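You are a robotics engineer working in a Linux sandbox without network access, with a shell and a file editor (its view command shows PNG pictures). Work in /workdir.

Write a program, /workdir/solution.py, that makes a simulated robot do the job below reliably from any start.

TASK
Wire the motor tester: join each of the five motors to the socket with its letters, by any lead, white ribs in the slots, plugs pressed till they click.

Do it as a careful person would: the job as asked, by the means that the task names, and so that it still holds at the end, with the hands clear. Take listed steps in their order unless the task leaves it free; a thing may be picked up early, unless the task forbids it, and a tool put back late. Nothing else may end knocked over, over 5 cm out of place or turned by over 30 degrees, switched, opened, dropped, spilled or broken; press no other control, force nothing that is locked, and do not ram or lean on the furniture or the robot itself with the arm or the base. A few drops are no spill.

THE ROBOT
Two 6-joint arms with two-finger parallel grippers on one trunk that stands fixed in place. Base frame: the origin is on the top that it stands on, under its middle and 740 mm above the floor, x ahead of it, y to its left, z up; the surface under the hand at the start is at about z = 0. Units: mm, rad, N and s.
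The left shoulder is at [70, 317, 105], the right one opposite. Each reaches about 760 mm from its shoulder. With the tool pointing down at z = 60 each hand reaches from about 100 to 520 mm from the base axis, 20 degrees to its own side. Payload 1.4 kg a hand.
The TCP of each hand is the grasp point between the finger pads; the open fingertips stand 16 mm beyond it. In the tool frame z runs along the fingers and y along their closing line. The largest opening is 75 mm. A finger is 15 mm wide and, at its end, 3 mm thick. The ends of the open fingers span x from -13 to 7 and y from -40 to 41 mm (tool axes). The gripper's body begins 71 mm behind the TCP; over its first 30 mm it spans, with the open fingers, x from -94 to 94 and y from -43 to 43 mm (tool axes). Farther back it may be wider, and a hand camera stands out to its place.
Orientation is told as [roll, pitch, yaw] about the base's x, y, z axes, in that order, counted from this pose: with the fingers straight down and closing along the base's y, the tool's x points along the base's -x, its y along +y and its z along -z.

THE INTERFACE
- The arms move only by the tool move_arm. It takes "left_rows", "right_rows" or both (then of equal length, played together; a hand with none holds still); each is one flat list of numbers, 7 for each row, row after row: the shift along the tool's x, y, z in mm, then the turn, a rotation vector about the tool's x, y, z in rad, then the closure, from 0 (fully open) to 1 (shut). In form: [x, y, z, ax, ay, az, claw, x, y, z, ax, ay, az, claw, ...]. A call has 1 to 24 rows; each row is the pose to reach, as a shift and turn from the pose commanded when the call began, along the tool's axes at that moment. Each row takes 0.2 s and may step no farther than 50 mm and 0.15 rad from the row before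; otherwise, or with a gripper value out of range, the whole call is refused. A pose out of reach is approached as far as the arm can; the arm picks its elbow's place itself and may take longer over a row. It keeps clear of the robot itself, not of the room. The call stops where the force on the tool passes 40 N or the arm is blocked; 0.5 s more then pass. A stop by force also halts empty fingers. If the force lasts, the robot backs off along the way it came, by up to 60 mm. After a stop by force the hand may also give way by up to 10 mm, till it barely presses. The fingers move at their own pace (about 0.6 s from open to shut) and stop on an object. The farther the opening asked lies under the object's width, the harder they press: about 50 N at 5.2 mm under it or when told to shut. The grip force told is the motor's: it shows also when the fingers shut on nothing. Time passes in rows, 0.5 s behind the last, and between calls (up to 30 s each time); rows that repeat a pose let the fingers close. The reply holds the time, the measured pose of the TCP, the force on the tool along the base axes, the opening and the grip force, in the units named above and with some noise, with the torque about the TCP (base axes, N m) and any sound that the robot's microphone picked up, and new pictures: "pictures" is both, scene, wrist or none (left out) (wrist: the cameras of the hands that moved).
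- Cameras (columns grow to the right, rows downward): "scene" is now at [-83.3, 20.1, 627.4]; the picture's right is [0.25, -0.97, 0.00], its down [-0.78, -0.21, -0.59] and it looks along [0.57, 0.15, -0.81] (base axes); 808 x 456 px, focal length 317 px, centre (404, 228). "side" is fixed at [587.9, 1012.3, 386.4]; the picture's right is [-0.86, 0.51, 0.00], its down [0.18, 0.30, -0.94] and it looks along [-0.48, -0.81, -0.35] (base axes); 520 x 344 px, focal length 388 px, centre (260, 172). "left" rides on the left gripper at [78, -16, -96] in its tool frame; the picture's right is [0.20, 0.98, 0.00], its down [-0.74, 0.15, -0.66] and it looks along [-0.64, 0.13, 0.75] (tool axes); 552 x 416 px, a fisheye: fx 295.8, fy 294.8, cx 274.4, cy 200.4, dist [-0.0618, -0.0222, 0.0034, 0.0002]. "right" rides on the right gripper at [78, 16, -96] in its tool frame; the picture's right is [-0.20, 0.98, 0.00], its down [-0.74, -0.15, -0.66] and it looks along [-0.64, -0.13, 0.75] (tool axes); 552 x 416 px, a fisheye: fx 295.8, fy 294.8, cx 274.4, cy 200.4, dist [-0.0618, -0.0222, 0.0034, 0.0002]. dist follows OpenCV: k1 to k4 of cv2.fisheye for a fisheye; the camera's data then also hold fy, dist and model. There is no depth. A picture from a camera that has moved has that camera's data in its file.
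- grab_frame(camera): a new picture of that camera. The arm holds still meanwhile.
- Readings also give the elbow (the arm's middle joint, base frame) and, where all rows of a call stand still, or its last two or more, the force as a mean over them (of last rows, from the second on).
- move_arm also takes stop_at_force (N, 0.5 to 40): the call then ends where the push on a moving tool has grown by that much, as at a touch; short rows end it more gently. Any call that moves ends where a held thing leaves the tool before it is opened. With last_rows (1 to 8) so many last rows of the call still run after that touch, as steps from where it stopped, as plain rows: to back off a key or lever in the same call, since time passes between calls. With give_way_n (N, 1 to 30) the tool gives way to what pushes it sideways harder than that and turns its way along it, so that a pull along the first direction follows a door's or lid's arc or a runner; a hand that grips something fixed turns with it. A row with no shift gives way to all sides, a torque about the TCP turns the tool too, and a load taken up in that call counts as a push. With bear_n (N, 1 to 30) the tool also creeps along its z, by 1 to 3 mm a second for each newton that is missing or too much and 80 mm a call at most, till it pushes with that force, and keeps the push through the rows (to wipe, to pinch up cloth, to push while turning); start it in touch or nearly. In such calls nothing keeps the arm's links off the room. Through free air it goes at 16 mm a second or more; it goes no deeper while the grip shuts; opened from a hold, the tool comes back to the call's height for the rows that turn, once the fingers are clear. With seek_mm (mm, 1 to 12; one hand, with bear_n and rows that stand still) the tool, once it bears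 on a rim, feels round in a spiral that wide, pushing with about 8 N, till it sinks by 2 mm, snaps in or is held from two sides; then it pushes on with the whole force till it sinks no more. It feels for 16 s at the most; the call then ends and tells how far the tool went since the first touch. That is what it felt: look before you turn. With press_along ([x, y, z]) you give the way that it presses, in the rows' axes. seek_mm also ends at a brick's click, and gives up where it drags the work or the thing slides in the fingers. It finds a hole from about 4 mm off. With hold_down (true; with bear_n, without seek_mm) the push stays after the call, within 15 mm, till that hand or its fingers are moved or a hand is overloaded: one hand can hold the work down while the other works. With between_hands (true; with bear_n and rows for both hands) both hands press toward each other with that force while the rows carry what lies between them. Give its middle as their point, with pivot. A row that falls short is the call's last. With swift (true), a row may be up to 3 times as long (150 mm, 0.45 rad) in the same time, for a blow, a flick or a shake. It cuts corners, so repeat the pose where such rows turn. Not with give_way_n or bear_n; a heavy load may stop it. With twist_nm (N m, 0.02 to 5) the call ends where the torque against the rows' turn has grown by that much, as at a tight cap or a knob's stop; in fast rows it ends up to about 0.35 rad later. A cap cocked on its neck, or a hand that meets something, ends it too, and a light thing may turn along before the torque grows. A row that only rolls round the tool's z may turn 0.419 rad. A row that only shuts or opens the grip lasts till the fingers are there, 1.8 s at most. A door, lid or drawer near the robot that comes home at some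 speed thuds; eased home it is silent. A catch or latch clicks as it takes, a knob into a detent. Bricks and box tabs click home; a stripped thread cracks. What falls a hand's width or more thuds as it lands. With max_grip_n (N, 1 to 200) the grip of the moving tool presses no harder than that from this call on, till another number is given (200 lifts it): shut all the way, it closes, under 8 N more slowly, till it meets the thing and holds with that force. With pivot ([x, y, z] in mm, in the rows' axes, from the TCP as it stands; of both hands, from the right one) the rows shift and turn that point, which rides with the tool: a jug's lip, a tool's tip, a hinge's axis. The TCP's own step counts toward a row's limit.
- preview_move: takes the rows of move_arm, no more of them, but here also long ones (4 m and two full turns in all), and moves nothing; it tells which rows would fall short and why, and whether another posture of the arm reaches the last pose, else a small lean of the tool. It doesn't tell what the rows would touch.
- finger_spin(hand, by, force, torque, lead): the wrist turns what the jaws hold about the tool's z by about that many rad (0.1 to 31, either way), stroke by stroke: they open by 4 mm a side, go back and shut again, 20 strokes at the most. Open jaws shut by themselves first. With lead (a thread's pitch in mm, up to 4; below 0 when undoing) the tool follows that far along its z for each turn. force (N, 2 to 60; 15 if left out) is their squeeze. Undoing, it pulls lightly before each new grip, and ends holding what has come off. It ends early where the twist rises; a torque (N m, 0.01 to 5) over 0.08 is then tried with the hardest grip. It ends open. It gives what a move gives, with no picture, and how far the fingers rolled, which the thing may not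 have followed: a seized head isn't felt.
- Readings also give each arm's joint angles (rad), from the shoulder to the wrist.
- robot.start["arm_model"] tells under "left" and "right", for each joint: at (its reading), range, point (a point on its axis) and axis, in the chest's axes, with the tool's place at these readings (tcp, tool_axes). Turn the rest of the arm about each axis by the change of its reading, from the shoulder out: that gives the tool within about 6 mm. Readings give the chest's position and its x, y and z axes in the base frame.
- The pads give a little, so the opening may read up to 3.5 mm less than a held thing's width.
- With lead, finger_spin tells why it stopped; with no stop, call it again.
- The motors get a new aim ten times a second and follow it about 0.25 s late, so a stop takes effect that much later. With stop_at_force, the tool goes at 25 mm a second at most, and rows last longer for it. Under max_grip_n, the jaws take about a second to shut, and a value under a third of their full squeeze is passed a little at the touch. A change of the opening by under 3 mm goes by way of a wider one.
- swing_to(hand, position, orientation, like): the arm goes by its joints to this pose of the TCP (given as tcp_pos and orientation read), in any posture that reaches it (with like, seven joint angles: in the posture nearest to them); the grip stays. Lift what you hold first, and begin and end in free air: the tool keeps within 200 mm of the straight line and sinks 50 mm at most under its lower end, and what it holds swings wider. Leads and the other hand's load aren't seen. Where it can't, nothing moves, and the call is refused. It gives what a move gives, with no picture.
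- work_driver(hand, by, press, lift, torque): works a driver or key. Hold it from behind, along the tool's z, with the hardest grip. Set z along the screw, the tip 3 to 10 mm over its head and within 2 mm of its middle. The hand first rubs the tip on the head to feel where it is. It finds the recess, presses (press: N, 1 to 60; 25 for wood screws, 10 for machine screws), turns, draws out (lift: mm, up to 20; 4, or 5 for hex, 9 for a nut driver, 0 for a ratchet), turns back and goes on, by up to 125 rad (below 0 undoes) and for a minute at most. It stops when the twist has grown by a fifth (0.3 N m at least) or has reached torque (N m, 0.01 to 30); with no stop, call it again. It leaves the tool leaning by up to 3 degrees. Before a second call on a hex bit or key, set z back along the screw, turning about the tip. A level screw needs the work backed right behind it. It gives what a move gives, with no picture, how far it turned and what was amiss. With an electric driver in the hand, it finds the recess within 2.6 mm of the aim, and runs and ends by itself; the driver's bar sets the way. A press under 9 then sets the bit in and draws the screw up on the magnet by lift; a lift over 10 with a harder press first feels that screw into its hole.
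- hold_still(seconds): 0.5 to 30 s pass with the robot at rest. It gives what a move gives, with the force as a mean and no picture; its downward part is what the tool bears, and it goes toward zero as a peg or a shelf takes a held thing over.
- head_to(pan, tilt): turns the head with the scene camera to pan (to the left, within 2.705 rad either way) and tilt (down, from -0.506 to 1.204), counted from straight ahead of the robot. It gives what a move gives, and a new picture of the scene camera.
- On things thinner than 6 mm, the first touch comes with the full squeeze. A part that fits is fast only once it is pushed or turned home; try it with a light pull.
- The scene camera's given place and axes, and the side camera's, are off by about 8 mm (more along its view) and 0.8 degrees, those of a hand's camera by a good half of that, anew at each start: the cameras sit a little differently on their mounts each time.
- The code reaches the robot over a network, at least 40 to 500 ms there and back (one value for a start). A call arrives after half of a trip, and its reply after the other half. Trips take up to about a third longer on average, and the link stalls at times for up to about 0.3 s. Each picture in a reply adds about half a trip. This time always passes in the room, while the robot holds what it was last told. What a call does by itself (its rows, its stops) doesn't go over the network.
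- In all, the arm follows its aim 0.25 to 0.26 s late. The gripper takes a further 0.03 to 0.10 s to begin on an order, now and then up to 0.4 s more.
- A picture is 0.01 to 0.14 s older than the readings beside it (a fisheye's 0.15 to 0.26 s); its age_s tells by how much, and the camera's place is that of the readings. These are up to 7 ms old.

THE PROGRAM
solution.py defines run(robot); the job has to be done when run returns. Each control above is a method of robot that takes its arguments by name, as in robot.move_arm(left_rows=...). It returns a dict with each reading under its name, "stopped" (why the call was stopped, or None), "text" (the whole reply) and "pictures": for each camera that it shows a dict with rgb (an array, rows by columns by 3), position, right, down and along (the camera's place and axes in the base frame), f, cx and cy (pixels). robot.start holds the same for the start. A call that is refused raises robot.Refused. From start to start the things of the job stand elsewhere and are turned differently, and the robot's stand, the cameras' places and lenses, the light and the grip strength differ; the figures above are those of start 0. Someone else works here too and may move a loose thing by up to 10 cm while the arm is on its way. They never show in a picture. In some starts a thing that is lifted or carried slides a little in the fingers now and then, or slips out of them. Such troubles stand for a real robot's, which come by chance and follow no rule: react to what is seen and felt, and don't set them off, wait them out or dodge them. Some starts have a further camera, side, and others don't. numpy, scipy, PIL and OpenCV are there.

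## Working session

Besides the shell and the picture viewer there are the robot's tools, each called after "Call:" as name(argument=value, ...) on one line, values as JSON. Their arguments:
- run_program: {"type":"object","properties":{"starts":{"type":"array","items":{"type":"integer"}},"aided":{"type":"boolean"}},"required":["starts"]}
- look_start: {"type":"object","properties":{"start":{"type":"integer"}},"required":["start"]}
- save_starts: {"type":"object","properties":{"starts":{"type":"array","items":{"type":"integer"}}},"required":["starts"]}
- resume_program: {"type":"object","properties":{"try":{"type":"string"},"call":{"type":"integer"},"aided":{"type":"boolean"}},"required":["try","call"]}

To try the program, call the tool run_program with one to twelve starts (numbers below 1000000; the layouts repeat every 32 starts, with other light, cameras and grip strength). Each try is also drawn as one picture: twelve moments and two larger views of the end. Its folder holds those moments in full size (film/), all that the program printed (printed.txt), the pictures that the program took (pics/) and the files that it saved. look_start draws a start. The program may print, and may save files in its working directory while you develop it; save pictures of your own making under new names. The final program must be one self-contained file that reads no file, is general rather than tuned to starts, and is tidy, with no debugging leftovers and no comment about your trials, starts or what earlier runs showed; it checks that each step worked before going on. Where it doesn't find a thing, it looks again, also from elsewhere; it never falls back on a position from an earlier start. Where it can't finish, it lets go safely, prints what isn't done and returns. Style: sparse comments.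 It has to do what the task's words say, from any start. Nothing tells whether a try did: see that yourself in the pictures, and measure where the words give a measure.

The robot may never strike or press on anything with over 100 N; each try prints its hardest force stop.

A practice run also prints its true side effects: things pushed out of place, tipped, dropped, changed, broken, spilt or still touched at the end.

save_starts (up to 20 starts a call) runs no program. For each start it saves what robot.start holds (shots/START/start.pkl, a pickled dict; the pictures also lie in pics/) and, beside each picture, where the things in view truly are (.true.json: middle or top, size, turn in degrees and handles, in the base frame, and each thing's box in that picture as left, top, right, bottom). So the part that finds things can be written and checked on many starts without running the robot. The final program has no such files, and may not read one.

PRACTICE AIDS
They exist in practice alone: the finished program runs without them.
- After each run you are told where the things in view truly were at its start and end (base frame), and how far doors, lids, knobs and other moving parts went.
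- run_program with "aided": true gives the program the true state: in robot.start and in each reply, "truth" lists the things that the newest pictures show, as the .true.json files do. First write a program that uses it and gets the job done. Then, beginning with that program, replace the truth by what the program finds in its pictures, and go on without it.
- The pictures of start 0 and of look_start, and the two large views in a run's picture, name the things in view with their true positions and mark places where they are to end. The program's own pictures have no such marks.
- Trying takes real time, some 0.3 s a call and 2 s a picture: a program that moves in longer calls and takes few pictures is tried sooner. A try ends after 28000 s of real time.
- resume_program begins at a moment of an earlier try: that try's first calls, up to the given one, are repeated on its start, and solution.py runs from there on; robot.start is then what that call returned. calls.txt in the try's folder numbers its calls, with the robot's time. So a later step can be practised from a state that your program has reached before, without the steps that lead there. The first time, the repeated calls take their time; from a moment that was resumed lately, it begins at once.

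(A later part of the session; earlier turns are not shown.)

```bash
cd /workdir; cat src/s6_job.py src/dbg.py b.sh dev.py snaps.py
```

```text
# ---------------------------------------------------------------- the job
LIGHT_GRIP, FIRM_GRIP = 3, 40
CARRY_HEIGHT, CLEAR_HEIGHT = 145.0, 200.0
SURVEY = [((-45, 80, 150), 180), ((-45, -100, 150), 160), ((-70, -260, 140), 130), ((-70, 260, 140), 215), ((-20, 0, 130), 180)]
SEARCH = [((-10, 270, 150), 270), ((-10, -270, 150), 90), ((-110, 300, 150), 200), ((-110, -300, 150), 140), ((-45, 0, 170), 180),
          ((90, 110, 170), 200), ((90, -110, 170), 160), ((-150, 200, 150), 270), ((-150, -200, 150), 90)]


class Failed(Exception):
    """A step did not work; the plug has to be looked for again."""


class Wiring:
    def __init__(self, robot):
        self.robot, self.marks = robot, landmarks({})
        self.seated, self.sightings, self.bench = {}, {colour: [] for colour in HUES}, None
        self.arm = Arm(robot, self.find_tester())
        self.plan = Planner(self.arm, self.seated)
        self.calibrate()

    # ---- seeing
    def find_tester(self):
        picture, (pan, tilt) = self.robot.start['pictures']['scene'], self.robot.start['head pan, tilt']
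        best = search_board(picture, self.marks)
        for turn in (0.25, 0.5, -0.2):
            if best[0] > 0.7:
                break
            best = max(best, search_board(self.robot.head_to(pan=pan + turn, tilt=tilt)['pictures']['scene'], self.marks),
                       key=lambda b: b[0])
        if best[0] < 0.35:
            raise Failed('the tester is not in sight')
        return best[1]

    def visit(self, place, angle, **options):
        G = self.arm.eased(pose(leaning(heading(rad(angle)), 0), place))
        self.arm.travel(G, CLEAR_HEIGHT if self.seated else CARRY_HEIGHT, look=True, **options)

    def calibrate(self):
        """Look over the tester and the leads; fit the camera's mount and the arm's errors, and read the letters."""
        arm, c, shots, fixes = self.arm, self.arm.calibration, [], []
        for place, angle in SURVEY:
            self.visit(place, angle, width=30)
            shots.append((arm.q, arm.picture))
        colours = [b for b in (bench_colour(p['rgb']) for _, p in shots) if b is not None]
        self.bench = np.median(colours, 0)
        X, share = fit_fingers(arm.picture, np.max([p['rgb'] for _, p in shots], 0), inv(c.mount), arm.width, self.bench)
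        if share > 0.5:
            c.first_mount = c.mount = inv(X)
        dbg('fingers', share, c.mount[:3, 3], self.bench)
        for k in [0, 1, 4, 2, 3] + list(range(5, 5 + len(SEARCH))):
            if k >= len(shots):
                self.visit(*SEARCH[(k - 1) % len(SEARCH)])
                shots.append((arm.q, arm.picture))
            q, picture = shots[k]
            reach, doubt = (30, (15, 0.07)) if len(fixes) < 2 else (12, (6, 0.03))
            fix = track_board(picture, inv(c.tool(q) @ c.mount), self.marks, reach, doubt)
            dbg('  cal', k, fix and fix[2], fix and untwist(inv(c.tool(q) @ c.mount) @ inv(fix[0])) * [1, 1, 1, 57, 57, 57])
            if fix and fix[2] >= 6:
                c.add(q, *fix[:2])
                fixes.append((picture, fix[0]))
            self.names = read_names(fixes) if k >= 3 and k != 4 and len(fixes) >= 3 else None
            if self.names:
                break
        else:
            raise Failed("the tester's letters can't be read")
        self.marks = landmarks(self.names)
        for q, picture in shots:
            self.note(View(picture, c.tool(q) @ c.mount, self.bench, finger_hulls(picture, inv(c.mount), arm.width)))

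    def note(self, view):
        """Remember where loose plugs show in this view."""
        taken = view.pixels(np.array([seated_pose(s)[:3, 3] + 5 * UP for s in self.seated]).reshape(-1, 3))
        for colour, places in self.sightings.items():
            if list(self.seated.values()).count(colour) < 2:
                for p in view.patches(colour):
                    limit = 14 * view.cam['f'] / norm(p - view.C[:3, 3])
                    if abs(p[0]) < 300 and abs(p[1]) < 430 and not (norm(taken - view.pixels(p), axis=1) < limit).any():
                        places[:] = [p] + [o for o in places if norm(o - p) > 24]

    def view(self, held=False):
        """The last picture, placed by the tester where that shows; with the tool's pose by the same reckoning."""
        arm, c = self.arm, self.arm.calibration
        C = arm.tool @ c.mount
        fix = track_board(arm.picture, inv(C), self.marks, 4, (1.5, 0.008)) or track_board(arm.picture, inv(C), self.marks, 9, (4, 0.02))
        dbg('   fix', fix and fix[2], fix and untwist(inv(C) @ inv(fix[0])) * [1, 1, 1, 57, 57, 57], 'lag', (arm.q - arm.command) * 1000)
        if fix and fix[2] >= 4:
            c.add(arm.q, *fix[:2])
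        self.seen_tool = inv(fix[0]) @ inv(c.mount) if fix else arm.tool
        view = View(arm.picture, arm.tool @ c.mount, self.bench, finger_hulls(arm.picture, inv(c.mount), arm.width))
        if not held:
            self.note(view)
        return view

    def see_hold(self, colour, guesses):
        arm = self.arm
        if not 10 < arm.width < 17.5:
            raise Failed(f'the fingers stand {arm.width} mm apart')
        mount = arm.calibration.mount
        view = View(arm.picture, mount, self.bench, finger_hulls(arm.picture, inv(mount), arm.width, (-1,)))
        hold, match = fit_hold(view, colour, guesses)
        dbg('  held', hold.middle, round(deg(hold.swing)), hold.roll, round(match, 2), 'w', arm.width, arm.reply['left_finger_force'], truth(self, colour))
        snap(view, hold.pose, f'held {match:.2f}')
        if match < 0.35:
            raise Failed('no plug shows between the fingers')
        return hold

    def examine(self, colour, p, anchor):
        """Poses of the loose plugs of this colour about p, from close by."""
        arm, views = self.arm, []
        towards = np.array([0, -np.sign(p[1]), 0]) if anchor is None else unit(arm.foot - p * [1, 1, 0])
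        for look in range(3):
            G = self.plan.lookout(p, towards)
            if G is None:
                break
            arm.travel(G, (CLEAR_HEIGHT if self.seated else CARRY_HEIGHT) if look == 0 else G[2, 3] + 30, width=40, look=True)
            self.sightings[colour] = [o for o in self.sightings[colour] if norm(o - p) > 35]
            before = list(self.sightings[colour])
            view = self.view()
            near = [o for o in self.sightings[colour] if not any(o is b for b in before) and norm(o - p) < 110]
            near.sort(key=lambda o: norm(o - p))
            found = [identify_plug(view, colour, o, views) for o in near[:2]]
            for P, m in found:  # dbg
                dbg('  plug', P[:3, 3], 'nose', P[:3, 2], 'rib', P[:3, 0], round(m, 2), truth(self, colour)); snap(view, P, f'plug {m:.2f}')
            sure = [P for P, match in found if match > (0.72 if look == 0 else 0.5) and (look or P[2, 0] > 0.9)]
            if sure:
                return sure
            if not near or look and max(m for _, m in found) < 0.35:
                break
            p, views = near[0], views + [view]
            turns = [rot([0, 0, a]) @ G[:3, 0] for a in rad([80, -80])]
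            towards = max(turns, key=lambda h: h @ (arm.foot - p))
        self.sightings[colour] = [o for o in self.sightings[colour] if norm(o - p) > 35]
        return []

    def find(self, colour, anchor):
        """Poses of loose plugs of this colour: first where they were last seen, then anywhere."""
        centre = anchor if anchor is not None else np.mean(self.sightings[colour] or [np.zeros(3)], 0)
        places = sorted(SEARCH, key=lambda s: norm((s[0] - centre)[:2]))
        for place in [None] + places:
            if place:
                self.visit(*place, width=40)
                self.view()
            for _ in range(4):
                likely = [p for p in self.sightings[colour] if anchor is None or norm(p - anchor) < 380]
                if not likely:
                    break
                found = self.examine(colour, likely[0], anchor)
                if found:
                    return found
        raise Failed(f'no loose {colour} plug is in sight')

    # ---- handling
    def pick(self, colour, P, hold, force):
        """Take the plug, looking twice more on the way down."""
        arm = self.arm
        for height, width in ((34, 36), (13, 26)):
            G = self.plan.grasp_pose(P, hold.swing, hold.roll)
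            if G is None:
                raise Failed('no room for the fingers')
            G = shifted(G[0], height * UP)
            if height > 20:
                arm.travel(G, G[2, 3] + 35, width=width, look=True)
            else:
                arm.go([G], step=12, width=width, look=True)
            view = self.view()
            lying = abs(height_over_support(P)) < 1
            starts = [P] + [slid(view, pose(P[:3, :3], o), P[2, 3]) for o in view.patches(colour) if norm(o - P[:3, 3]) < 22]
            Q, match = max((refit_plug(view, colour, S, (0.05, 0.05, 0.05, 6, 6, 12)) for S in starts), key=lambda f: f[1])
            dbg('  near', Q[:3, 3], Q[:3, 2], Q[:3, 0], round(match, 2), 'gap', round(height_over_support(Q), 1), truth(self, colour))
            snap(view, Q, f'near {match:.2f}')
            if match < 0.45:
                raise Failed('the plug is not where it was')
            P = grounded(view, Q) if lying else Q
        grasp = self.plan.grasp_pose(P, hold.swing, hold.roll)
        if grasp is None:
            raise Failed('no room for the fingers')
        G, hold, _ = grasp
        arm.go([G], step=5, rest=1)
        dbg('  down', (arm.tool - G)[:3, 3], hold.middle, arm.reply['left_contact_force'])
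        arm.grip(0, max_grip_n=force)
        if arm.width > 17.5:
            dbg('  stalled', arm.width)
            arm.go([shifted(arm.tool, 1.2 * UP)], rest=1)
            arm.grip(0)
        if not 10 < arm.width < 17.5:
            raise Failed(f'the fingers closed to {arm.width} mm')
        arm.go([arm.eased(shifted(G, 40 * UP))], step=14, look=True)
        self.sightings[colour] = [o for o in self.sightings[colour] if norm(o - P[:3, 3]) > 24]
        rolls = [hold.roll] if abs(arm.width + 0.3 - hold.width) < 1.8 else [(hold.roll + 1) % 4, (hold.roll + 3) % 4]
        return self.see_hold(colour, [Hold(hold.middle + [d, 0, 0], hold.swing, roll) for roll in rolls for d in (0, -3, 3)])

    def stand_up(self, colour, hold, socket, anchor):
        """Turn the lightly held plug against a wall of the box until it suits the socket."""
        arm, swings = self.arm, self.plan.swings(socket, hold.roll)
        for push in (3.0, 4.0, 5.5):
            if not swings or fits(hold.swing, swings):
                break
            goal = middle_swing(swings)
            pivot = self.plan.pivot(hold, goal, arm.tool[:3, 3], socket, anchor)
            if pivot is None:
                break
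            _, poses, inward = pivot
            dbg('  pivot', round(pivot[0], 2), poses[0][:3, 3], inward, 'goal', round(deg(goal)), deg(np.array(swings))[[0, -1]])
            start = shifted(poses[0], -7 * inward)
            outside = abs(arm.tool[1, 3]) > 135 and arm.tool[1, 3] * inward[1] < 0
            arm.travel(start, 85 if outside and abs(arm.tool[0, 3] - start[0, 3]) < 90 else CARRY_HEIGHT - 20 * outside)
            arm.go([poses[0]] + poses, step=5, turn=0.08, forces=[0 * inward] + [push * inward] * len(poses), rest=1)
            dbg('  wall', (arm.tool - poses[-1])[:3, 3], deg(rotvec(poses[-1][:3, :3].T @ arm.tool[:3, :3])), truth(self, colour))
            away = shifted(poses[-1], -7 * inward)
            arm.go([poses[-1], away, arm.eased(shifted(away, 45 * UP))], step=[8, 8, 20], look=True)
            turned = [hold.swung(goal + (hold.swing - goal) * t) for t in (-0.15, 0, 0.2, 0.5, 0.8)]
            hold = self.see_hold(colour, [Hold(h.middle + [d, 0, 0], h.swing, h.roll) for h in turned for d in (0, -4, 4)])
        return hold, swings

    def lay_down(self, colour, hold, anchor):
        arm = self.arm
        G = self.plan.resting_place(hold, anchor, [p for c, places in self.sightings.items() if c != colour for p in places[:2]])
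        if G is None:
            raise Failed('no place to lay the plug')
        dbg('  lay', G[:3, 3], G[:3, 0])
        arm.travel(shifted(G, 10 * UP), CARRY_HEIGHT if support(np.linspace(G[:3, 3], arm.tool[:3, 3], 12)).max() > 9 else 60)
        arm.go([G], step=6)
        self.let_go()
        self.sightings[colour].insert(0, apply(G, hold.middle))

    def let_go(self):
        arm = self.arm
        arm.grip(max(arm.width, 16) + 10, max_grip_n=FIRM_GRIP)
        G = arm.tool
        arm.go([shifted(G, 25 * UP), arm.eased(shifted(G, 70 * UP))], step=[12, 25])

    def press_in(self, colour, hold, socket, swings):
        """Line the nose up with the socket along the camera's line of sight, and press till it clicks."""
        arm, rim = self.arm, SOCKETS[socket]

        def tool_at(depth, sight=UP):
            swing = np.clip(hold.swing, min(swings), max(swings))
            R = SOCKET_AXES @ Hold(hold.middle, swing, hold.roll).pose[:3, :3].T
            return pose(R, rim - sight * depth / sight[2] - R @ hold.nose)

        def measure():
            self.view(held=True)
            guesses = [Hold(hold.middle + d, hold.swing + s, hold.roll)
                       for d, s in (([0, 0, 0], 0), ([4, 0, 0], 0.2), ([-4, 0, 0], -0.2), ([0, 0, 4], 0))]
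            return self.see_hold(colour, guesses)
        sight = unit(tool_at(0)[:3, :3] @ (arm.calibration.mount[:3, 3] - hold.nose))
        arm.travel(tool_at(-16, sight), CARRY_HEIGHT, look=True, max_grip_n=FIRM_GRIP)
        for attempt in range(4):
            hold = measure()
            if min(abs(hold.swing - s) for s in swings) > rad(10):
                raise Failed('the plug has turned in the fingers')
            for _ in range(3):
                arm.go([arm.tool @ inv(self.seen_tool) @ tool_at(-4, sight)], step=6, look=True)
                hold = measure()
                eye = (self.seen_tool @ arm.calibration.mount)[:3, 3]
                d = apply(self.seen_tool, hold.nose) - eye
                miss = eye + d * (rim[2] - eye[2]) / d[2] - rim
                dbg('  miss', miss, 'nose', eye + d - rim)
                if norm(miss) < 1.3:
                    break
            local, arm.sounds = arm.tool @ inv(self.seen_tool), arm.sounds.replace('snap', '')
            entry = tool_at(1.5, sight)
            poses = [local @ G for G in (entry, tool_at(4), tool_at(6), tool_at(9), tool_at(10))]
            arm.go(poses, step=4, forces=np.outer([0, 1.5, 6, 11, 15], -UP), rest=1)
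            if 'snap' not in arm.sounds:
                arm.go(poses[-1:], step=4, forces=[-21 * UP], rest=1)
            dbg('  pressed', arm.sounds, apply(inv(local) @ arm.tool, hold.nose) - rim, arm.reply['left_contact_force'], truth(self, colour))
            if 'snap' in arm.sounds:
                self.seated[socket] = colour
                arm.go([arm.tool], forces=[-3 * UP], step=8)
                return self.let_go()
            arm.go([arm.tool, local @ tool_at(-6), local @ tool_at(-14, sight)], step=8, look=True)
        raise Failed('the plug does not click')

    def plug_in(self, colour, socket):
        """Seat a loose plug of this colour in the socket."""
        for attempt in range(7):
            anchor = next((SOCKETS[s] for s, c in self.seated.items() if c == colour), None)
            hold = None
            dbg('==', colour, socket, attempt, 't', self.arm.reply['clock'])
            try:
                options = [(self.plan.choose(P, socket, anchor), P) for P in self.find(colour, anchor)]
                options = [(o[0] - abs(P[0, 3]) / 300, o[1], o[2], P) for o, P in options if o]
                if not options:
                    raise Failed('the plug is out of reach')
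                cost, planned, usable, P = min(options, key=lambda o: o[0])
                dbg('  grasp', round(cost, 2), round(deg(planned.swing)), planned.roll, usable)
                hold = self.pick(colour, P, planned, LIGHT_GRIP)
                if usable:
                    hold, swings = self.stand_up(colour, hold, socket, anchor)
                    if swings and fits(hold.swing, swings):
                        return self.press_in(colour, hold, socket, swings)
                self.lay_down(colour, hold, anchor)
            except (Failed, Blocked) as trouble:
                print(f'{self.names[socket]}, {colour} lead: {trouble}')
                self.recover(colour, hold, anchor)
        raise Failed(f'the {colour} lead could not be plugged in at {self.names[socket]}')

    def recover(self, colour, hold, anchor):
        """Put down what is in the hand, and get clear."""
        try:
            if hold is not None and 10 < self.arm.width < 17.5:
                self.arm.go([self.arm.eased(shifted(self.arm.tool, 25 * UP))], step=10)
                return self.lay_down(colour, hold, anchor)
        except (Failed, Blocked):
            pass
        try:
            self.let_go()
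        except Blocked:
            pass

    def wire(self):
        pairs = {name: [s for s in SOCKETS if self.names[s] == name] for name in NAMES}
        pairs = sorted(pairs.values(), key=lambda pair: -sum(SOCKETS[s][1] for s in pair))
        places = {colour: np.median(seen[:4] or [np.zeros(3)], 0) for colour, seen in self.sightings.items()}
        cost = [[sum(norm(SOCKETS[s] - p) ** 2 for s in pair) for p in places.values()] for pair in pairs]
        colours = [list(places)[j] for j in linear_sum_assignment(cost)[1]]
        dbg(self.sightings, colours)
        for k in (2, 1, 3, 0, 4):
            for socket in sorted(pairs[k], key=lambda s: -norm(SOCKETS[s] - places[colours[k]])):
                try:
                    self.plug_in(colours[k], socket)
                except Failed as trouble:
                    print(trouble)

    def park(self):
        self.arm.travel(self.arm.eased(pose(leaning([-1, -1], 0), (-40, 290, 240))), 240)


def run(robot):
    try:
        job = Wiring(robot)
    except (Failed, Blocked) as trouble:
        return print('Nothing is wired:', trouble)
    job.wire()
    job.park()
    finish(job)  # dbg
import pickle as _pickle, time as _time
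np.set_printoptions(suppress=True,precision=1,linewidth=250)
_log=[]; _snaps=[]
def dbg(*a):
    open('log.txt','a').write(' '.join(str(x) for x in a)+'\n')
def deg(x): return np.degrees(x)
def truth(job,col):
    B=inv(job.arm.calibration.board)
    return ' '.join(f"<{apply(B,t['centre']).round()} y{t['yaw']:.0f} t{t['tilt']}>" for t in job.arm.reply.get('truth',[]) if t['name']==col+' lead plug')
def draw(v,P,r=45,s=3,text='',parts=None):
    m=v.pixels(P[:3,3]).round().astype(int); im=cv2.copyMakeBorder(np.ascontiguousarray(v.cam['rgb'][...,::-1]),r,r,r,r,0); m=np.clip(m,0,np.array(v.cam['rgb'].shape[1::-1])-1)
    t=cv2.resize(im[m[1]:m[1]+2*r,m[0]:m[0]+2*r],None,fx=s,fy=s,interpolation=cv2.INTER_CUBIC); X=v.X@P; t=(255*(t/255.)**.75).astype(np.uint8)
    for V in parts or PLUG+[RELIEF]+[RIB]*int(-X[:3,0]@X[:3,3]>0):
        h=hull(v.cam,apply(X,V)); cv2.polylines(t,[np.int32(((h[1]-m+r+.5)*s-.5)*16)],True,(0,255,255),1,cv2.LINE_AA,4)
    cv2.putText(t,text,(3,14),0,.45,(255,255,255),1); return t
def snap(v,P,text):
    n=len(_snaps); _snaps.append(n); cv2.imwrite(f'snap{n:03d}.jpg',draw(v,P,s=2,text=f'{n} {text}')); dbg('      snap',n)
    _log.append((text,{k:x for k,x in v.cam.items() if k!='rgb'},cv2.imencode('.png',v.cam['rgb'])[1],v.C,v.bench,v.hidden,P))
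def finish(job):
    _pickle.dump(_log,open('views.pkl','wb')); print('seated',len(job.seated),'t',job.arm.reply['clock'])
    job.robot.grab_frame(camera='scene')
    try: job.robot.grab_frame(camera='side')
    except Exception: pass
#!/bin/bash
# dev build: parts + debug helpers + stdin
cd /workdir; cat src/s[0-9]*.py src/dbg.py - > solution.py
import glob,json,pickle,sys,time
for f in sorted(glob.glob('/workdir/src/s[0-9]*.py'))+['/workdir/src/dbg.py']: exec(compile(open(f).read(),f,'exec'))
def load(p):
    p=p.replace('.png','')
    c=json.load(open(p+'.json')); c['rgb']=cv2.cvtColor(cv2.imread(p+'.png'),cv2.COLOR_BGR2RGB); return c
def mosaic(ims,n,out='/workdir/v/a.png'):
    h=max(i.shape[0] for i in ims); w=max(i.shape[1] for i in ims); M=np.zeros(((len(ims)+n-1)//n*h,n*w,3),np.uint8)
    for k,i in enumerate(ims):
        if i.ndim==2: i=cv2.cvtColor(i,cv2.COLOR_GRAY2BGR)
        M[k//n*h:k//n*h+i.shape[0],k%n*w:k%n*w+i.shape[1]]=i
    cv2.imwrite(out,M)
def draw(v,P,r=45,s=4,text='',parts=None):
    m=v.pixels(P[:3,3]).round().astype(int); im=cv2.copyMakeBorder(v.cam['rgb'][...,::-1],r,r,r,r,0); m=np.clip(m,0,np.array(v.cam['rgb'].shape[1::-1])-1)
    t=cv2.resize(im[m[1]:m[1]+2*r,m[0]:m[0]+2*r],None,fx=s,fy=s,interpolation=cv2.INTER_CUBIC); X=v.X@P
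    for V in parts or PLUG+[RELIEF]+[RIB]*int(-X[:3,0]@X[:3,3]>0):
        h=hull(v.cam,apply(X,V)); cv2.polylines(t,[np.int32(((h[1]-m+r+.5)*s-.5)*16)],True,(0,255,255),1,cv2.LINE_AA,4)
    cv2.putText(t,text,(3,14),0,.5,(255,255,255),1); return t
def dbg(*a): print(*a)
class Fake:
    class Refused(Exception): pass
    def __init__(s,k): s.start=pickle.load(open(f'/workdir/shots/{k}/start.pkl','rb'))
    def swing_to(s,**a): return s.start
def fake(k):
    B=pickle.load(open('/workdir/boards.pkl','rb'))[k]; B=B[-1] if isinstance(B,tuple) else B
    arm=Arm(Fake(k),B); return arm,Planner(arm,{}),B
def true_plugs(k,B):
    out={}
    for f in glob.glob(f'/workdir/shots/{k}/pics/*.true.json'):
        for t in json.load(open(f))['things']:
            if t['name'].endswith('lead plug'):
                y=rad(t['yaw']); out[(t['name'].split()[0],tuple(t['centre']))]=inv(B)@pose(axes(UP,[np.sin(y),-np.cos(y),0]),np.array(t['centre'])+[0,0,.3])
    return out
def mkview(d,C=None):
    cam=dict(d['cam'],rgb=cv2.imdecode(d['png'],1)); return View(cam,d['C'] if C is None else C,d['bench'],d['hidden'])
def perr(P,T):
    c,yaw,tilt=min(T,key=lambda t:norm(t[0]-P[:3,3])); w=-P[:3,1]; y=rad(yaw)
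    return P[:3,3]-c, deg(np.arccos(-P[2,2]))-tilt, deg(np.arcsin(np.clip(w@[-np.sin(y),np.cos(y),0],-1,1))), w@[np.cos(y),np.sin(y),0]
import sys,glob,cv2,numpy as np
run=glob.glob(f'runs/{sys.argv[1]}*')[0]; ids=[]
for p in sys.argv[2].split(','):
    a=p.split('-'); ids+=list(range(int(a[0]),int(a[-1])+1))
ims=[cv2.imread(f'{run}/snap{i:03d}.jpg') for i in ids]; n=int(sys.argv[3]) if len(sys.argv)>3 else 7
h,w=ims[0].shape[:2]; M=np.zeros(((len(ims)+n-1)//n*h,n*w,3),np.uint8)
for k,i in enumerate(ims): M[k//n*h:k//n*h+h,k%n*w:k%n*w+w]=i
cv2.imwrite('v/a.png',M)
```

View /workdir/start0/pics/000_scene.png

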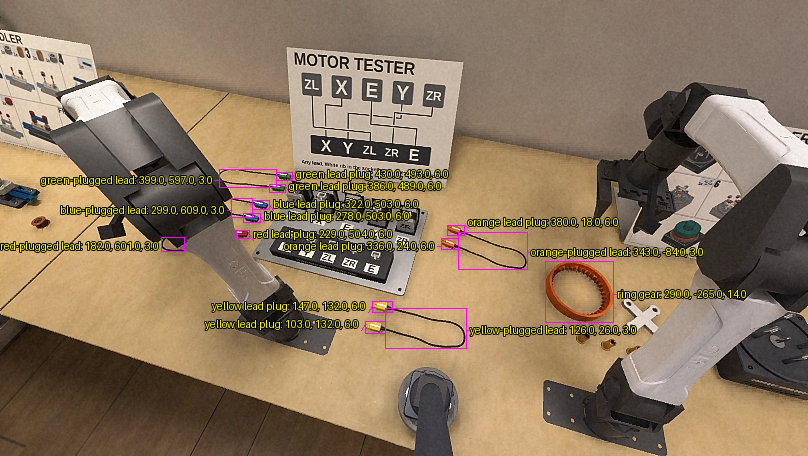

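```bash
cd /workdir; ls runs; ls runs/023*/ | head -20; ls runs/023*/film; grep -v "fix\|snap" runs/023*/log.txt | cut -c1-220 | head -150
```

```text
002_start1
004_start0
005_start0
006_start0
007_start0
008_start0
009_start0
009_start1
009_start10
009_start2
009_start4
009_start6
010_start4
011_start2
012_start0
013_start0
014_start0
015_start0
016_start0
017_start0
018_start0
019_start0
020_start0
021_start0
022_start0
023_start0
calls.txt
film
film.png
log.txt
pics
printed.txt
snap000.jpg
snap001.jpg
snap002.jpg
snap003.jpg
snap004.jpg
snap005.jpg
snap006.jpg
snap007.jpg
snap008.jpg
snap009.jpg
snap010.jpg
snap011.jpg
snap012.jpg
snap013.jpg
00_0s.png
01_57s.png
02_90s.png
03_154s.png
04_252s.png
05_405s.png
06_559s.png
07_778s.png
08_961s.png
09_1192s.png
10_1400s.png
11_1575s.png
fingers 0.9886363636363636 [  79.1  -17.4 -101.5] [195. 160. 108.]
  cal 0 17 [-0.1  6.6  6.7 -1.1  1.3 -2. ]
  cal 1 18 [-3.6 -3.  -1.7 -0.3 -0.  -0.1]
  cal 4 16 [-0.2 -0.2 -0.4  0.   0.  -0.1]
  cal 2 6 [-0.7 -0.3 -0.2 -0.2  0.2  0.1]
  cal 3 4 [ 1.4 -1.1  0.6 -0.2 -0.5  0. ]
{'red': [array([-68.5, 237.6,   6.4]), array([-111.7,  227.5,    7. ])], 'orange': [array([  78.7, -248.4,    6.3]), array([  36.3, -242.5,    6.9])], 'yellow': [array([ 96.5, 320.2,   6.7]), array([ -0.8, 343.6,   6.6])
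== green ('motor', 3) 0 t 19.1
  plug [132.4 220.5   7.2] nose [ 0.1 -1.  -0.1] rib [ 0.  -0.1  1. ] 0.8 <[ 82. 217.   6.] y5 t90> <[126. 221.   6.] y5 t90>
  plug [ 89.4 217.5   6.8] nose [ 0.1 -1.  -0. ] rib [ 0. -0.  1.] 0.81 <[ 82. 217.   6.] y5 t90> <[126. 221.   6.] y5 t90>
  grasp 1.04 70 0 True
  near [131.2 222.   -1.1] [ 0.1 -1.  -0.1] [ 0.  -0.1  1. ] 0.81 gap -8.3 <[ 82. 217.   6.] y5 t90> <[126. 221.   6.] y5 t90>
  near [130.2 224.4  -4. ] [ 0.1 -1.  -0.1] [ 0.  -0.1  1. ] 0.84 gap -10.9 <[ 82. 217.   6.] y5 t90> <[126. 221.   6.] y5 t90>
  down [-0.3  0.1  2.9] [12.6 -0.  15. ] [-4.7, -3.3, -0.3]
  held [ 6.7  0.5 25.7] 71 0 0.89 w 15.8 2.3 <[ 82. 217.   6.] y5 t90> <[127. 221.  39.] y4 t87>
  pivot 1.09 [-20.7  99.5  46.6] [-1.  0.  0.] goal 2 [-4. 24.]
== green ('motor', 3) 1 t 51.4
  plug [ 85.7 203.8  11.1] nose [-0.3  0.9  0.2] rib [ 1.   0.3 -0.1] 0.87 <[ 79. 203.   9.] y-163 t90> <[ -8. 115.  18.] y-167 t63>
  plug [ 85.3 204.2   9.1] nose [-0.3  1.   0. ] rib [0.9 0.3 0.2] 0.84 <[ 79. 203.   9.] y-163 t90> <[ -8. 115.  18.] y-167 t63>
  grasp 3.39 -105 3 True
  near [ 83.9 213.2 -12.6] [-0.3  0.9  0.3] [1.  0.2 0.2] 0.85 gap -25.2 <[ 79. 203.   9.] y-163 t90> <[ -8. 115.  18.] y-167 t63>
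== green ('motor', 3) 2 t 70.7
  plug [ 85.1 202.8   9. ] nose [-0.3  1.   0.1] rib [ 1.   0.3 -0. ] 0.86 <[ 79. 203.   9.] y-163 t90> <[ -8. 115.  18.] y-167 t63>
  plug [ 84.9 204.5   9.4] nose [-0.3  1.   0. ] rib [-0.9 -0.3 -0.2] 0.82 <[ 79. 203.   9.] y-163 t90> <[ -8. 115.  18.] y-167 t63>
  grasp 3.55 -110 1 True
  near [ 84.4 211.4  -9.6] [-0.3  1.   0.2] [-1.  -0.2 -0.2] 0.89 gap -21.0 <[ 79. 203.   9.] y-163 t90> <[ -8. 115.  18.] y-167 t63>
== green ('motor', 3) 3 t 87.3
  plug [ 85.  203.4  11.7] nose [-0.2  0.9  0.2] rib [1.  0.2 0. ] 0.84 <[ 79. 203.   9.] y-163 t90> <[ -8. 115.  18.] y-167 t63>
  plug [ 84.7 204.5   9. ] nose [-0.3  1.   0. ] rib [-0.9 -0.3 -0.2] 0.82 <[ 79. 203.   9.] y-163 t90> <[ -8. 115.  18.] y-167 t63>
  grasp 3.39 -105 1 True
  near [ 83.2 213.8 -16.6] [-0.3  1.   0.2] [-0.9 -0.2 -0.2] 0.88 gap -28.1 <[ 79. 203.   9.] y-163 t90> <[ -8. 115.  18.] y-167 t63>
== green ('motor', 3) 4 t 104.2
  plug [ 85.1 202.5   8.6] nose [-0.3  1.   0. ] rib [1.  0.3 0. ] 0.86 <[ 79. 203.   9.] y-163 t90> <[ -8. 115.  18.] y-167 t63>
  plug [ 84.4 204.6  10. ] nose [-0.3  1.   0.1] rib [-0.9 -0.3 -0.2] 0.82 <[ 79. 203.   9.] y-163 t90> <[ -8. 115.  18.] y-167 t63>
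  grasp 3.66 -110 1 True
  near [ 83.6 212.7 -11.5] [-0.3  0.9  0.2] [-1.  -0.2 -0.2] 0.88 gap -23.6 <[ 79. 203.   9.] y-163 t90> <[ -8. 115.  18.] y-167 t63>
== green ('motor', 3) 5 t 121.2
  plug [ 84.9 202.7  10.6] nose [-0.3  0.9  0.2] rib [ 1.   0.3 -0. ] 0.87 <[ 79. 203.   9.] y-163 t90> <[ -8. 115.  18.] y-167 t63>
  plug [ 84.1 204.4  11.1] nose [-0.3  0.9  0.1] rib [-0.9 -0.3 -0.2] 0.81 <[ 79. 203.   9.] y-163 t90> <[ -8. 115.  18.] y-167 t63>
  grasp 3.76 -110 1 True
  near [ 82.9 215.5 -13.6] [-0.3  0.9  0.3] [-1.  -0.2 -0.2] 0.88 gap -26.3 <[ 79. 203.   9.] y-163 t90> <[ -8. 115.  18.] y-167 t63>
== green ('motor', 3) 6 t 137.8
  plug [ 84.9 203.   11. ] nose [-0.3  0.9  0.2] rib [ 1.   0.3 -0. ] 0.87 <[ 79. 203.   9.] y-163 t90> <[ -8. 115.  18.] y-167 t63>
  plug [ 84.6 204.5  10.4] nose [-0.3  1.   0.1] rib [-0.9 -0.3 -0.2] 0.82 <[ 79. 203.   9.] y-163 t90> <[ -8. 115.  18.] y-167 t63>
  grasp 3.66 -110 1 True
  near [ 83.8 213.1 -12.3] [-0.3  0.9  0.2] [-1.  -0.2 -0.2] 0.88 gap -24.7 <[ 79. 203.   9.] y-163 t90> <[ -8. 115.  18.] y-167 t63>
== green ('box', 1) 0 t 154.5
  plug [ 84.7 202.9  11.9] nose [-0.2  0.9  0.3] rib [1.  0.3 0. ] 0.85 <[ 79. 203.   9.] y-163 t90> <[ -8. 115.  18.] y-167 t63>
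  plug [ 84.7 204.5   9. ] nose [-0.3  1.   0. ] rib [-1.  -0.3 -0.2] 0.81 <[ 79. 203.   9.] y-163 t90> <[ -8. 115.  18.] y-167 t63>
  grasp 3.33 -110 1 True
  near [ 84.4 210.8  -8.8] [-0.3  1.   0.2] [-1.  -0.2 -0.2] 0.89 gap -20.2 <[ 79. 203.   9.] y-163 t90> <[ -8. 115.  18.] y-167 t63>
== green ('box', 1) 1 t 171.1
  plug [ 84.9 202.7  10.5] nose [-0.3  1.   0.2] rib [ 1.   0.3 -0. ] 0.86 <[ 79. 203.   9.] y-163 t90> <[ -8. 115.  18.] y-167 t63>
  plug [ 84.4 204.5   9.3] nose [-0.3  1.   0. ] rib [-0.9 -0.3 -0.2] 0.81 <[ 79. 203.   9.] y-163 t90> <[ -8. 115.  18.] y-167 t63>
  grasp 3.43 -110 1 True
  near [ 84.8 211.4 -10.7] [-0.3  1.   0.2] [-1.  -0.2 -0.2] 0.89 gap -22.2 <[ 79. 203.   9.] y-163 t90> <[ -8. 115.  18.] y-167 t63>
== green ('box', 1) 2 t 187.9
  plug [ 84.9 203.2  11.5] nose [-0.3  0.9  0.2] rib [1.  0.3 0. ] 0.84 <[ 79. 203.   9.] y-163 t90> <[ -8. 115.  18.] y-167 t63>
  plug [ 85.1 204.3   9.3] nose [-0.3  1.   0. ] rib [-0.9 -0.3 -0.2] 0.83 <[ 79. 203.   9.] y-163 t90> <[ -8. 115.  18.] y-167 t63>
  grasp 3.43 -110 1 True
  near [ 84.  212.1 -10.7] [-0.3  1.   0.2] [-1.  -0.2 -0.2] 0.87 gap -22.0 <[ 79. 203.   9.] y-163 t90> <[ -8. 115.  18.] y-167 t63>
== green ('box', 1) 3 t 204.5
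  plug [ 84.8 202.8  10.8] nose [-0.3  0.9  0.2] rib [1.  0.3 0. ] 0.86 <[ 79. 203.   9.] y-163 t90> <[ -8. 115.  18.] y-167 t63>
  plug [ 84.5 204.5   9.1] nose [-0.3  1.   0. ] rib [-1.  -0.3 -0.2] 0.81 <[ 79. 203.   9.] y-163 t90> <[ -8. 115.  18.] y-167 t63>
  grasp 3.33 -110 1 True
  near [ 84.4 211.  -10.4] [-0.3  1.   0.2] [-1.  -0.2 -0.2] 0.89 gap -21.8 <[ 79. 203.   9.] y-163 t90> <[ -8. 115.  18.] y-167 t63>
== green ('box', 1) 4 t 221.5
  plug [ 85.  202.2  11.7] nose [-0.3  0.9  0.2] rib [ 1.   0.3 -0. ] 0.86 <[ 79. 203.   9.] y-163 t90> <[ -8. 115.  18.] y-167 t63>
  plug [ 84.6 204.4   8.9] nose [-0.3  1.  -0. ] rib [-0.9 -0.3 -0.2] 0.81 <[ 79. 203.   9.] y-163 t90> <[ -8. 115.  18.] y-167 t63>
  grasp 3.41 -110 1 True
  near [ 84.1 211.1  -9.7] [-0.3  1.   0.1] [-1.  -0.2 -0.2] 0.88 gap -19.9 <[ 79. 203.   9.] y-163 t90> <[ -8. 115.  18.] y-167 t63>
== green ('box', 1) 5 t 238.2
  plug [ 84.5 202.7  11.1] nose [-0.3  0.9  0.2] rib [1.  0.3 0. ] 0.85 <[ 79. 203.   9.] y-163 t90> <[ -8. 115.  18.] y-167 t63>
  plug [ 84.6 204.4   9.1] nose [-0.3  1.   0. ] rib [-0.9 -0.3 -0.2] 0.81 <[ 79. 203.   9.] y-163 t90> <[ -8. 115.  18.] y-167 t63>
  grasp 3.32 -110 1 True
  near [ 84.2 210.9  -9.5] [-0.3  1.   0.2] [-1.  -0.2 -0.2] 0.89 gap -20.8 <[ 79. 203.   9.] y-163 t90> <[ -8. 115.  18.] y-167 t63>
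== green ('box', 1) 6 t 254.9
  plug [ 84.9 202.4   9. ] nose [-0.3  1.   0.1] rib [ 1.   0.3 -0. ] 0.87 <[ 79. 203.   9.] y-163 t90> <[ -8. 115.  18.] y-167 t63>
  plug [ 84.5 204.6  10.2] nose [-0.3  1.   0.1] rib [-0.9 -0.3 -0.2] 0.82 <[ 79. 203.   9.] y-163 t90> <[ -8. 115.  18.] y-167 t63>
  grasp 3.54 -110 1 True
  near [ 83.3 212.9 -11.4] [-0.3  0.9  0.2] [-1.  -0.2 -0.2] 0.88 gap -23.5 <[ 79. 203.   9.] y-163 t90> <[ -8. 115.  18.] y-167 t63>
== red ('box', 2) 0 t 271.9
  plug [-112.   223.     6.9] nose [ 0.2 -1.  -0.1] rib [ 0.  -0.1  1. ] 0.85 <[-118.  222.    6.] y14 t90> <[-75. 232.   6.] y14 t90>
  plug [-68.4 233.5   7. ] nose [ 0.2 -1.  -0. ] rib [-0.1 -0.   1. ] 0.83 <[-118.  222.    6.] y14 t90> <[-75. 232.   6.] y14 t90>
  grasp 0.8 65 0 True
  near [-112.8  223.6    5.9] [ 0.2 -1.  -0.1] [ 0.1 -0.1  1. ] 0.87 gap -1.1 <[-118.  222.    6.] y14 t90> <[-75. 232.   6.] y14 t90>
  near [-112.1  223.5    6.7] [ 0.2 -1.  -0.1] [ 0.1 -0.1  1. ] 0.87 gap -0.4 <[-118.  222.    6.] y14 t90> <[-75. 232.   6.] y14 t90>
  down [-0.4 -1.3  2.7] [12.  -0.  15.7] [-1.3, 2.7, 4.6]
  held [ 9.   1.3 18.9] 68 0 0.88 w 15.8 6.5 <[-120.  224.   42.] y14 t90> <[-75. 232.   6.] y14 t90>
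  pivot 0.6 [-84.7 150.4  41.4] [ 0. -1.  0.] goal 0 [-20.  12.]
  wall [-1.7 -1.9 -1.3] [-0.3  0.4 -0.1] <[-94. 139.  25.] y0 t1> <[-15. 193.   6.] y49 t89>
  held [-12.2   1.5  30. ] -3 0 0.82 w 15.8 4.3 <[-94. 146.  70.] y0 t1> <[-10. 193.   9.] y53 t73>
  held [-11.4   2.   29. ] -4 0 0.79 w 14.9 46.4 <[-75.  -6.  76.] y-89 t2> <[ 10. 171.  15.] y5 t72>
  held [-12.3   1.8  29.9] -4 0 0.82 w 14.9 46.2 <[-68.  -5.  65.] y-90 t2> <[ 10. 170.  15.] y2 t73>
  miss [-1.  -1.2  0. ] nose [-2.7 -1.6  3.2]
  held [-11.9   1.3  29.5] -3 0 0.82 w 14.9 46.8 <[-67.  -4.  65.] y-89 t2> <[ 10. 170.  15.] y2 t73>
  miss [-1.4 -0.5 -0. ] nose [-3.3 -1.   3.6]
  held [-11.2   1.3  29.1] -2 0 0.84 w 14.9 46.5 <[-67.  -3.  65.] y-90 t1> <[ 10. 170.  15.] y2 t73>
  miss [-0.3  0.7  0. ] nose [-2.9  0.1  4.6]
== red ('motor', 0) 0 t 316.4
  plug [ 20.  172.6  13.6] nose [-0.1  0.9 -0.4] rib [-0.2 -0.4 -0.9] 0.81 <[-62.  -2.  48.] y-90 t0> <[ 15. 170.  18.] y-19 t72>
  plug [ 21.8 171.5  12.1] nose [-0.1  1.  -0.2] rib [ 0.2 -0.2 -1. ] 0.84 <[-62.  -2.  48.] y-90 t0> <[ 15. 170.  18.] y-19 t72>
== red ('motor', 0) 1 t 335.9
  plug [ 20.2 171.8  13.7] nose [-0.1  0.9 -0.3] rib [-0.3 -0.4 -0.9] 0.82 <[-62.  -2.  48.] y-90 t0> <[ 15. 170.  18.] y-19 t72>
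  plug [ 21.3 172.6  12.7] nose [-0.1  1.  -0.3] rib [ 0.2 -0.2 -1. ] 0.83 <[-62.  -2.  48.] y-90 t0> <[ 15. 170.  18.] y-19 t72>
  grasp 3.37 -90 0 True
  near [ 21.5 173.4  14.1] [-0.1  0.9 -0.3] [ 0.2 -0.3 -0.9] 0.83 gap 0.9 <[-62.  -2.  48.] y-90 t0> <[ 15. 170.  18.] y-19 t72>
  near [ 21.4 173.1  16.1] [-0.1  0.9 -0.3] [ 0.2 -0.3 -0.9] 0.83 gap 2.9 <[-62.  -2.  48.] y-90 t0> <[ 15. 170.  18.] y-19 t72>
  down [-0.6  0.1 -0.7] [-16.8  -0.    8.5] [0.7, 0.6, 0.9]
  held [-16.4   1.4   9.3] -87 3 0.87 w 12.2 6.3 <[-62.  -2.  48.] y-90 t0> <[ 13. 169.  58.] y-49 t71>
  pivot 1.54 [-49.4 163.6  31.6] [ 0. -1.  0.] goal 0 [-24.  16.]
  wall [0.2 5.6 1.8] [ 0.1  1.6 -0.2] <[-62.  -2.  48.] y-90 t0> <[-56. 145.  37.] y90 t28>
  held [-2.7  2.1 19.1] -29 3 0.58 w 12.2 5.7 <[-62.  -2.  48.] y-90 t0> <[-58. 144.  80.] y89 t30>
  pivot 0.22 [-50.1 150.1  42.9] [ 0. -1.  0.] goal 0 [-24.  16.]
  wall [-1.9  3.1 -2.6] [ 0.6  0.6 -0.2] <[-62.  -2.  48.] y-90 t0> <[-59. 143.  31.] y90 t15>
  held [ 2.5  1.1 17.3] -17 3 0.83 w 12.2 5.6 <[-62.  -2.  48.] y-90 t0> <[-59. 144.  78.] y89 t16>
  held [ 3.3  1.1 15.6] -18 3 0.84 w 11.3 50.3 <[-62.  -2.  48.] y-90 t0> <[ 44. 142.  96.] y90 t2>
  held [ 3.4  1.  15.5] -18 3 0.85 w 11.3 50.6 <[-62.  -2.  48.] y-90 t0> <[ 46. 139.  82.] y90 t2>
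  miss [-0.1 -0.4  0. ] nose [-0.4  0.2  2.6]
  pressed  [-3.  -2.4 -9.8] [-1.1, -1.6, 24.0] <[-62.  -2.  48.] y-90 t0> <[ 47. 137.  77.] y90 t4>
  held [ 3.9  0.8 14.7] -19 3 0.85 w 11.3 49.4 <[-62.  -2.  48.] y-90 t0> <[ 44. 142.  93.] y90 t3>
  held [ 4.   0.3 14.9] -18 3 0.84 w 11.3 50.3 <[-62.  -2.  48.] y-90 t0> <[ 46. 139.  81.] y90 t3>
  miss [-1.   0.7  0. ] nose [-1.3  1.3  2.7]
  pressed  [-3.5 -1.4 -8.8] [-1.1, -1.7, 24.4] <[-62.  -2.  48.] y-90 t0> <[ 47. 137.  77.] y90 t4>
  held [ 3.7  1.1 14.9] -18 3 0.85 w 11.3 49.5 <[-62.  -2.  48.] y-90 t0> <[ 45. 142.  93.] y90 t3>
  held [ 3.4  1.  15.4] -18 3 0.85 w 11.3 49.9 <[-62.  -2.  48.] y-90 t0> <[ 45. 140.  83.] y90 t3>
  miss [-1.2  0.9  0. ] nose [-1.7  1.7  3.7]
  held [ 3.2  1.1 15.4] -18 3 0.86 w 11.3 49.7 <[-62.  -2.  48.] y-90 t0> <[ 46. 139.  82.] y90 t3>
  miss [ 0.4 -0.6  0. ] nose [-0.   0.2  3.2]
  pressed  [-2.6 -3.  -9.9] [-0.9, -3.2, 23.5] <[-62.  -2.  48.] y-90 t0> <[ 47. 137.  76.] y90 t4>
  held [ 3.1  1.2 15.4] -19 3 0.83 w 11.3 49.9 <[-62.  -2.  48.] y-90 t0> <[ 44. 143.  93.] y90 t3>
  held [ 3.6  0.8 15.1] -19 3 0.86 w 11.3 50.2 <[-62.  -2.  48.] y-90 t0> <[ 45. 140.  83.] y90 t4>
  miss [-0.8  1.4  0. ] nose [-1.2  2.2  3.9]
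  held [ 3.2  1.  15.6] -18 3 0.86 w 11.3 49.9 <[-62.  -2.  48.] y-90 t0> <[ 45. 139.  81.] y90 t3>
  miss [-1.6  0.7  0. ] nose [-1.8  1.   1.7]
  held [ 3.7  0.7 14.8] -18 3 0.85 w 11.3 49.9 <[-62.  -2.  48.] y-90 t0> <[ 45. 138.  82.] y90 t2>
  miss [-1.1 -0.7  0. ] nose [-1.5  0.3  3.8]
  pressed  [-2.8 -3.1 -9. ] [-0.5, -2.7, 24.8] <[-62.  -2.  48.] y-90 t0> <[ 47. 137.  77.] y90 t4>
  lay [-75.8 218.9  34.2] [ 0.8 -0.4 -0.4]
== red ('motor', 0) 2 t 465.3
  plug [-99.  208.3  12.1] nose [0.6 0.8 0.2] rib [-0.7  0.6 -0.4] 0.9 <[-62.  -2.  48.] y-90 t0> <[-105.  207.    6.] y-37 t90>
  plug [-97.9 209.1  10.3] nose [0.6 0.8 0.1] rib [-0.7  0.6 -0.3] 0.89 <[-62.  -2.  48.] y-90 t0> <[-105.  207.    6.] y-37 t90>
  grasp 1.79 -80 1 True
  near [-97.1 209.5   9.6] [0.6 0.8 0.1] [-0.7  0.6 -0.2] 0.79 gap -0.8 <[-62.  -2.  48.] y-90 t0> <[-105.  207.    6.] y-37 t90>
  near [-96.4 210.5   8.2] [0.7 0.7 0. ] [-0.7  0.7 -0.2] 0.76 gap -1.1 <[-62.  -2.  48.] y-90 t0> <[-105.  207.    6.] y-37 t90>
  down [-1.6 -1.9  4.7] [-15.7   0.2  13.1] [-3.5, -1.9, 5.4]
  held [-16.3  -1.4  17.1] -70 0 0.79 w 16.0 5.7 <[-62.  -2.  48.] y-90 t0> <[-104.  206.   42.] y-41 t91>
  pivot 0.46 [-66.6 158.1  41.9] [ 0. -1.  0.] goal 2 [-4. 24.]
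  wall [0.3 0.3 0.1] [ 0.2 -0.   0.1] <[-62.  -2.  48.] y-90 t0> <[-73. 140.  24.] y180 t12>
  held [ 2.3 -0.3 27.9] -14 0 0.84 w 15.7 4.4 <[-62.  -2.  48.] y-90 t0> <[-74. 146.  68.] y180 t13>
```

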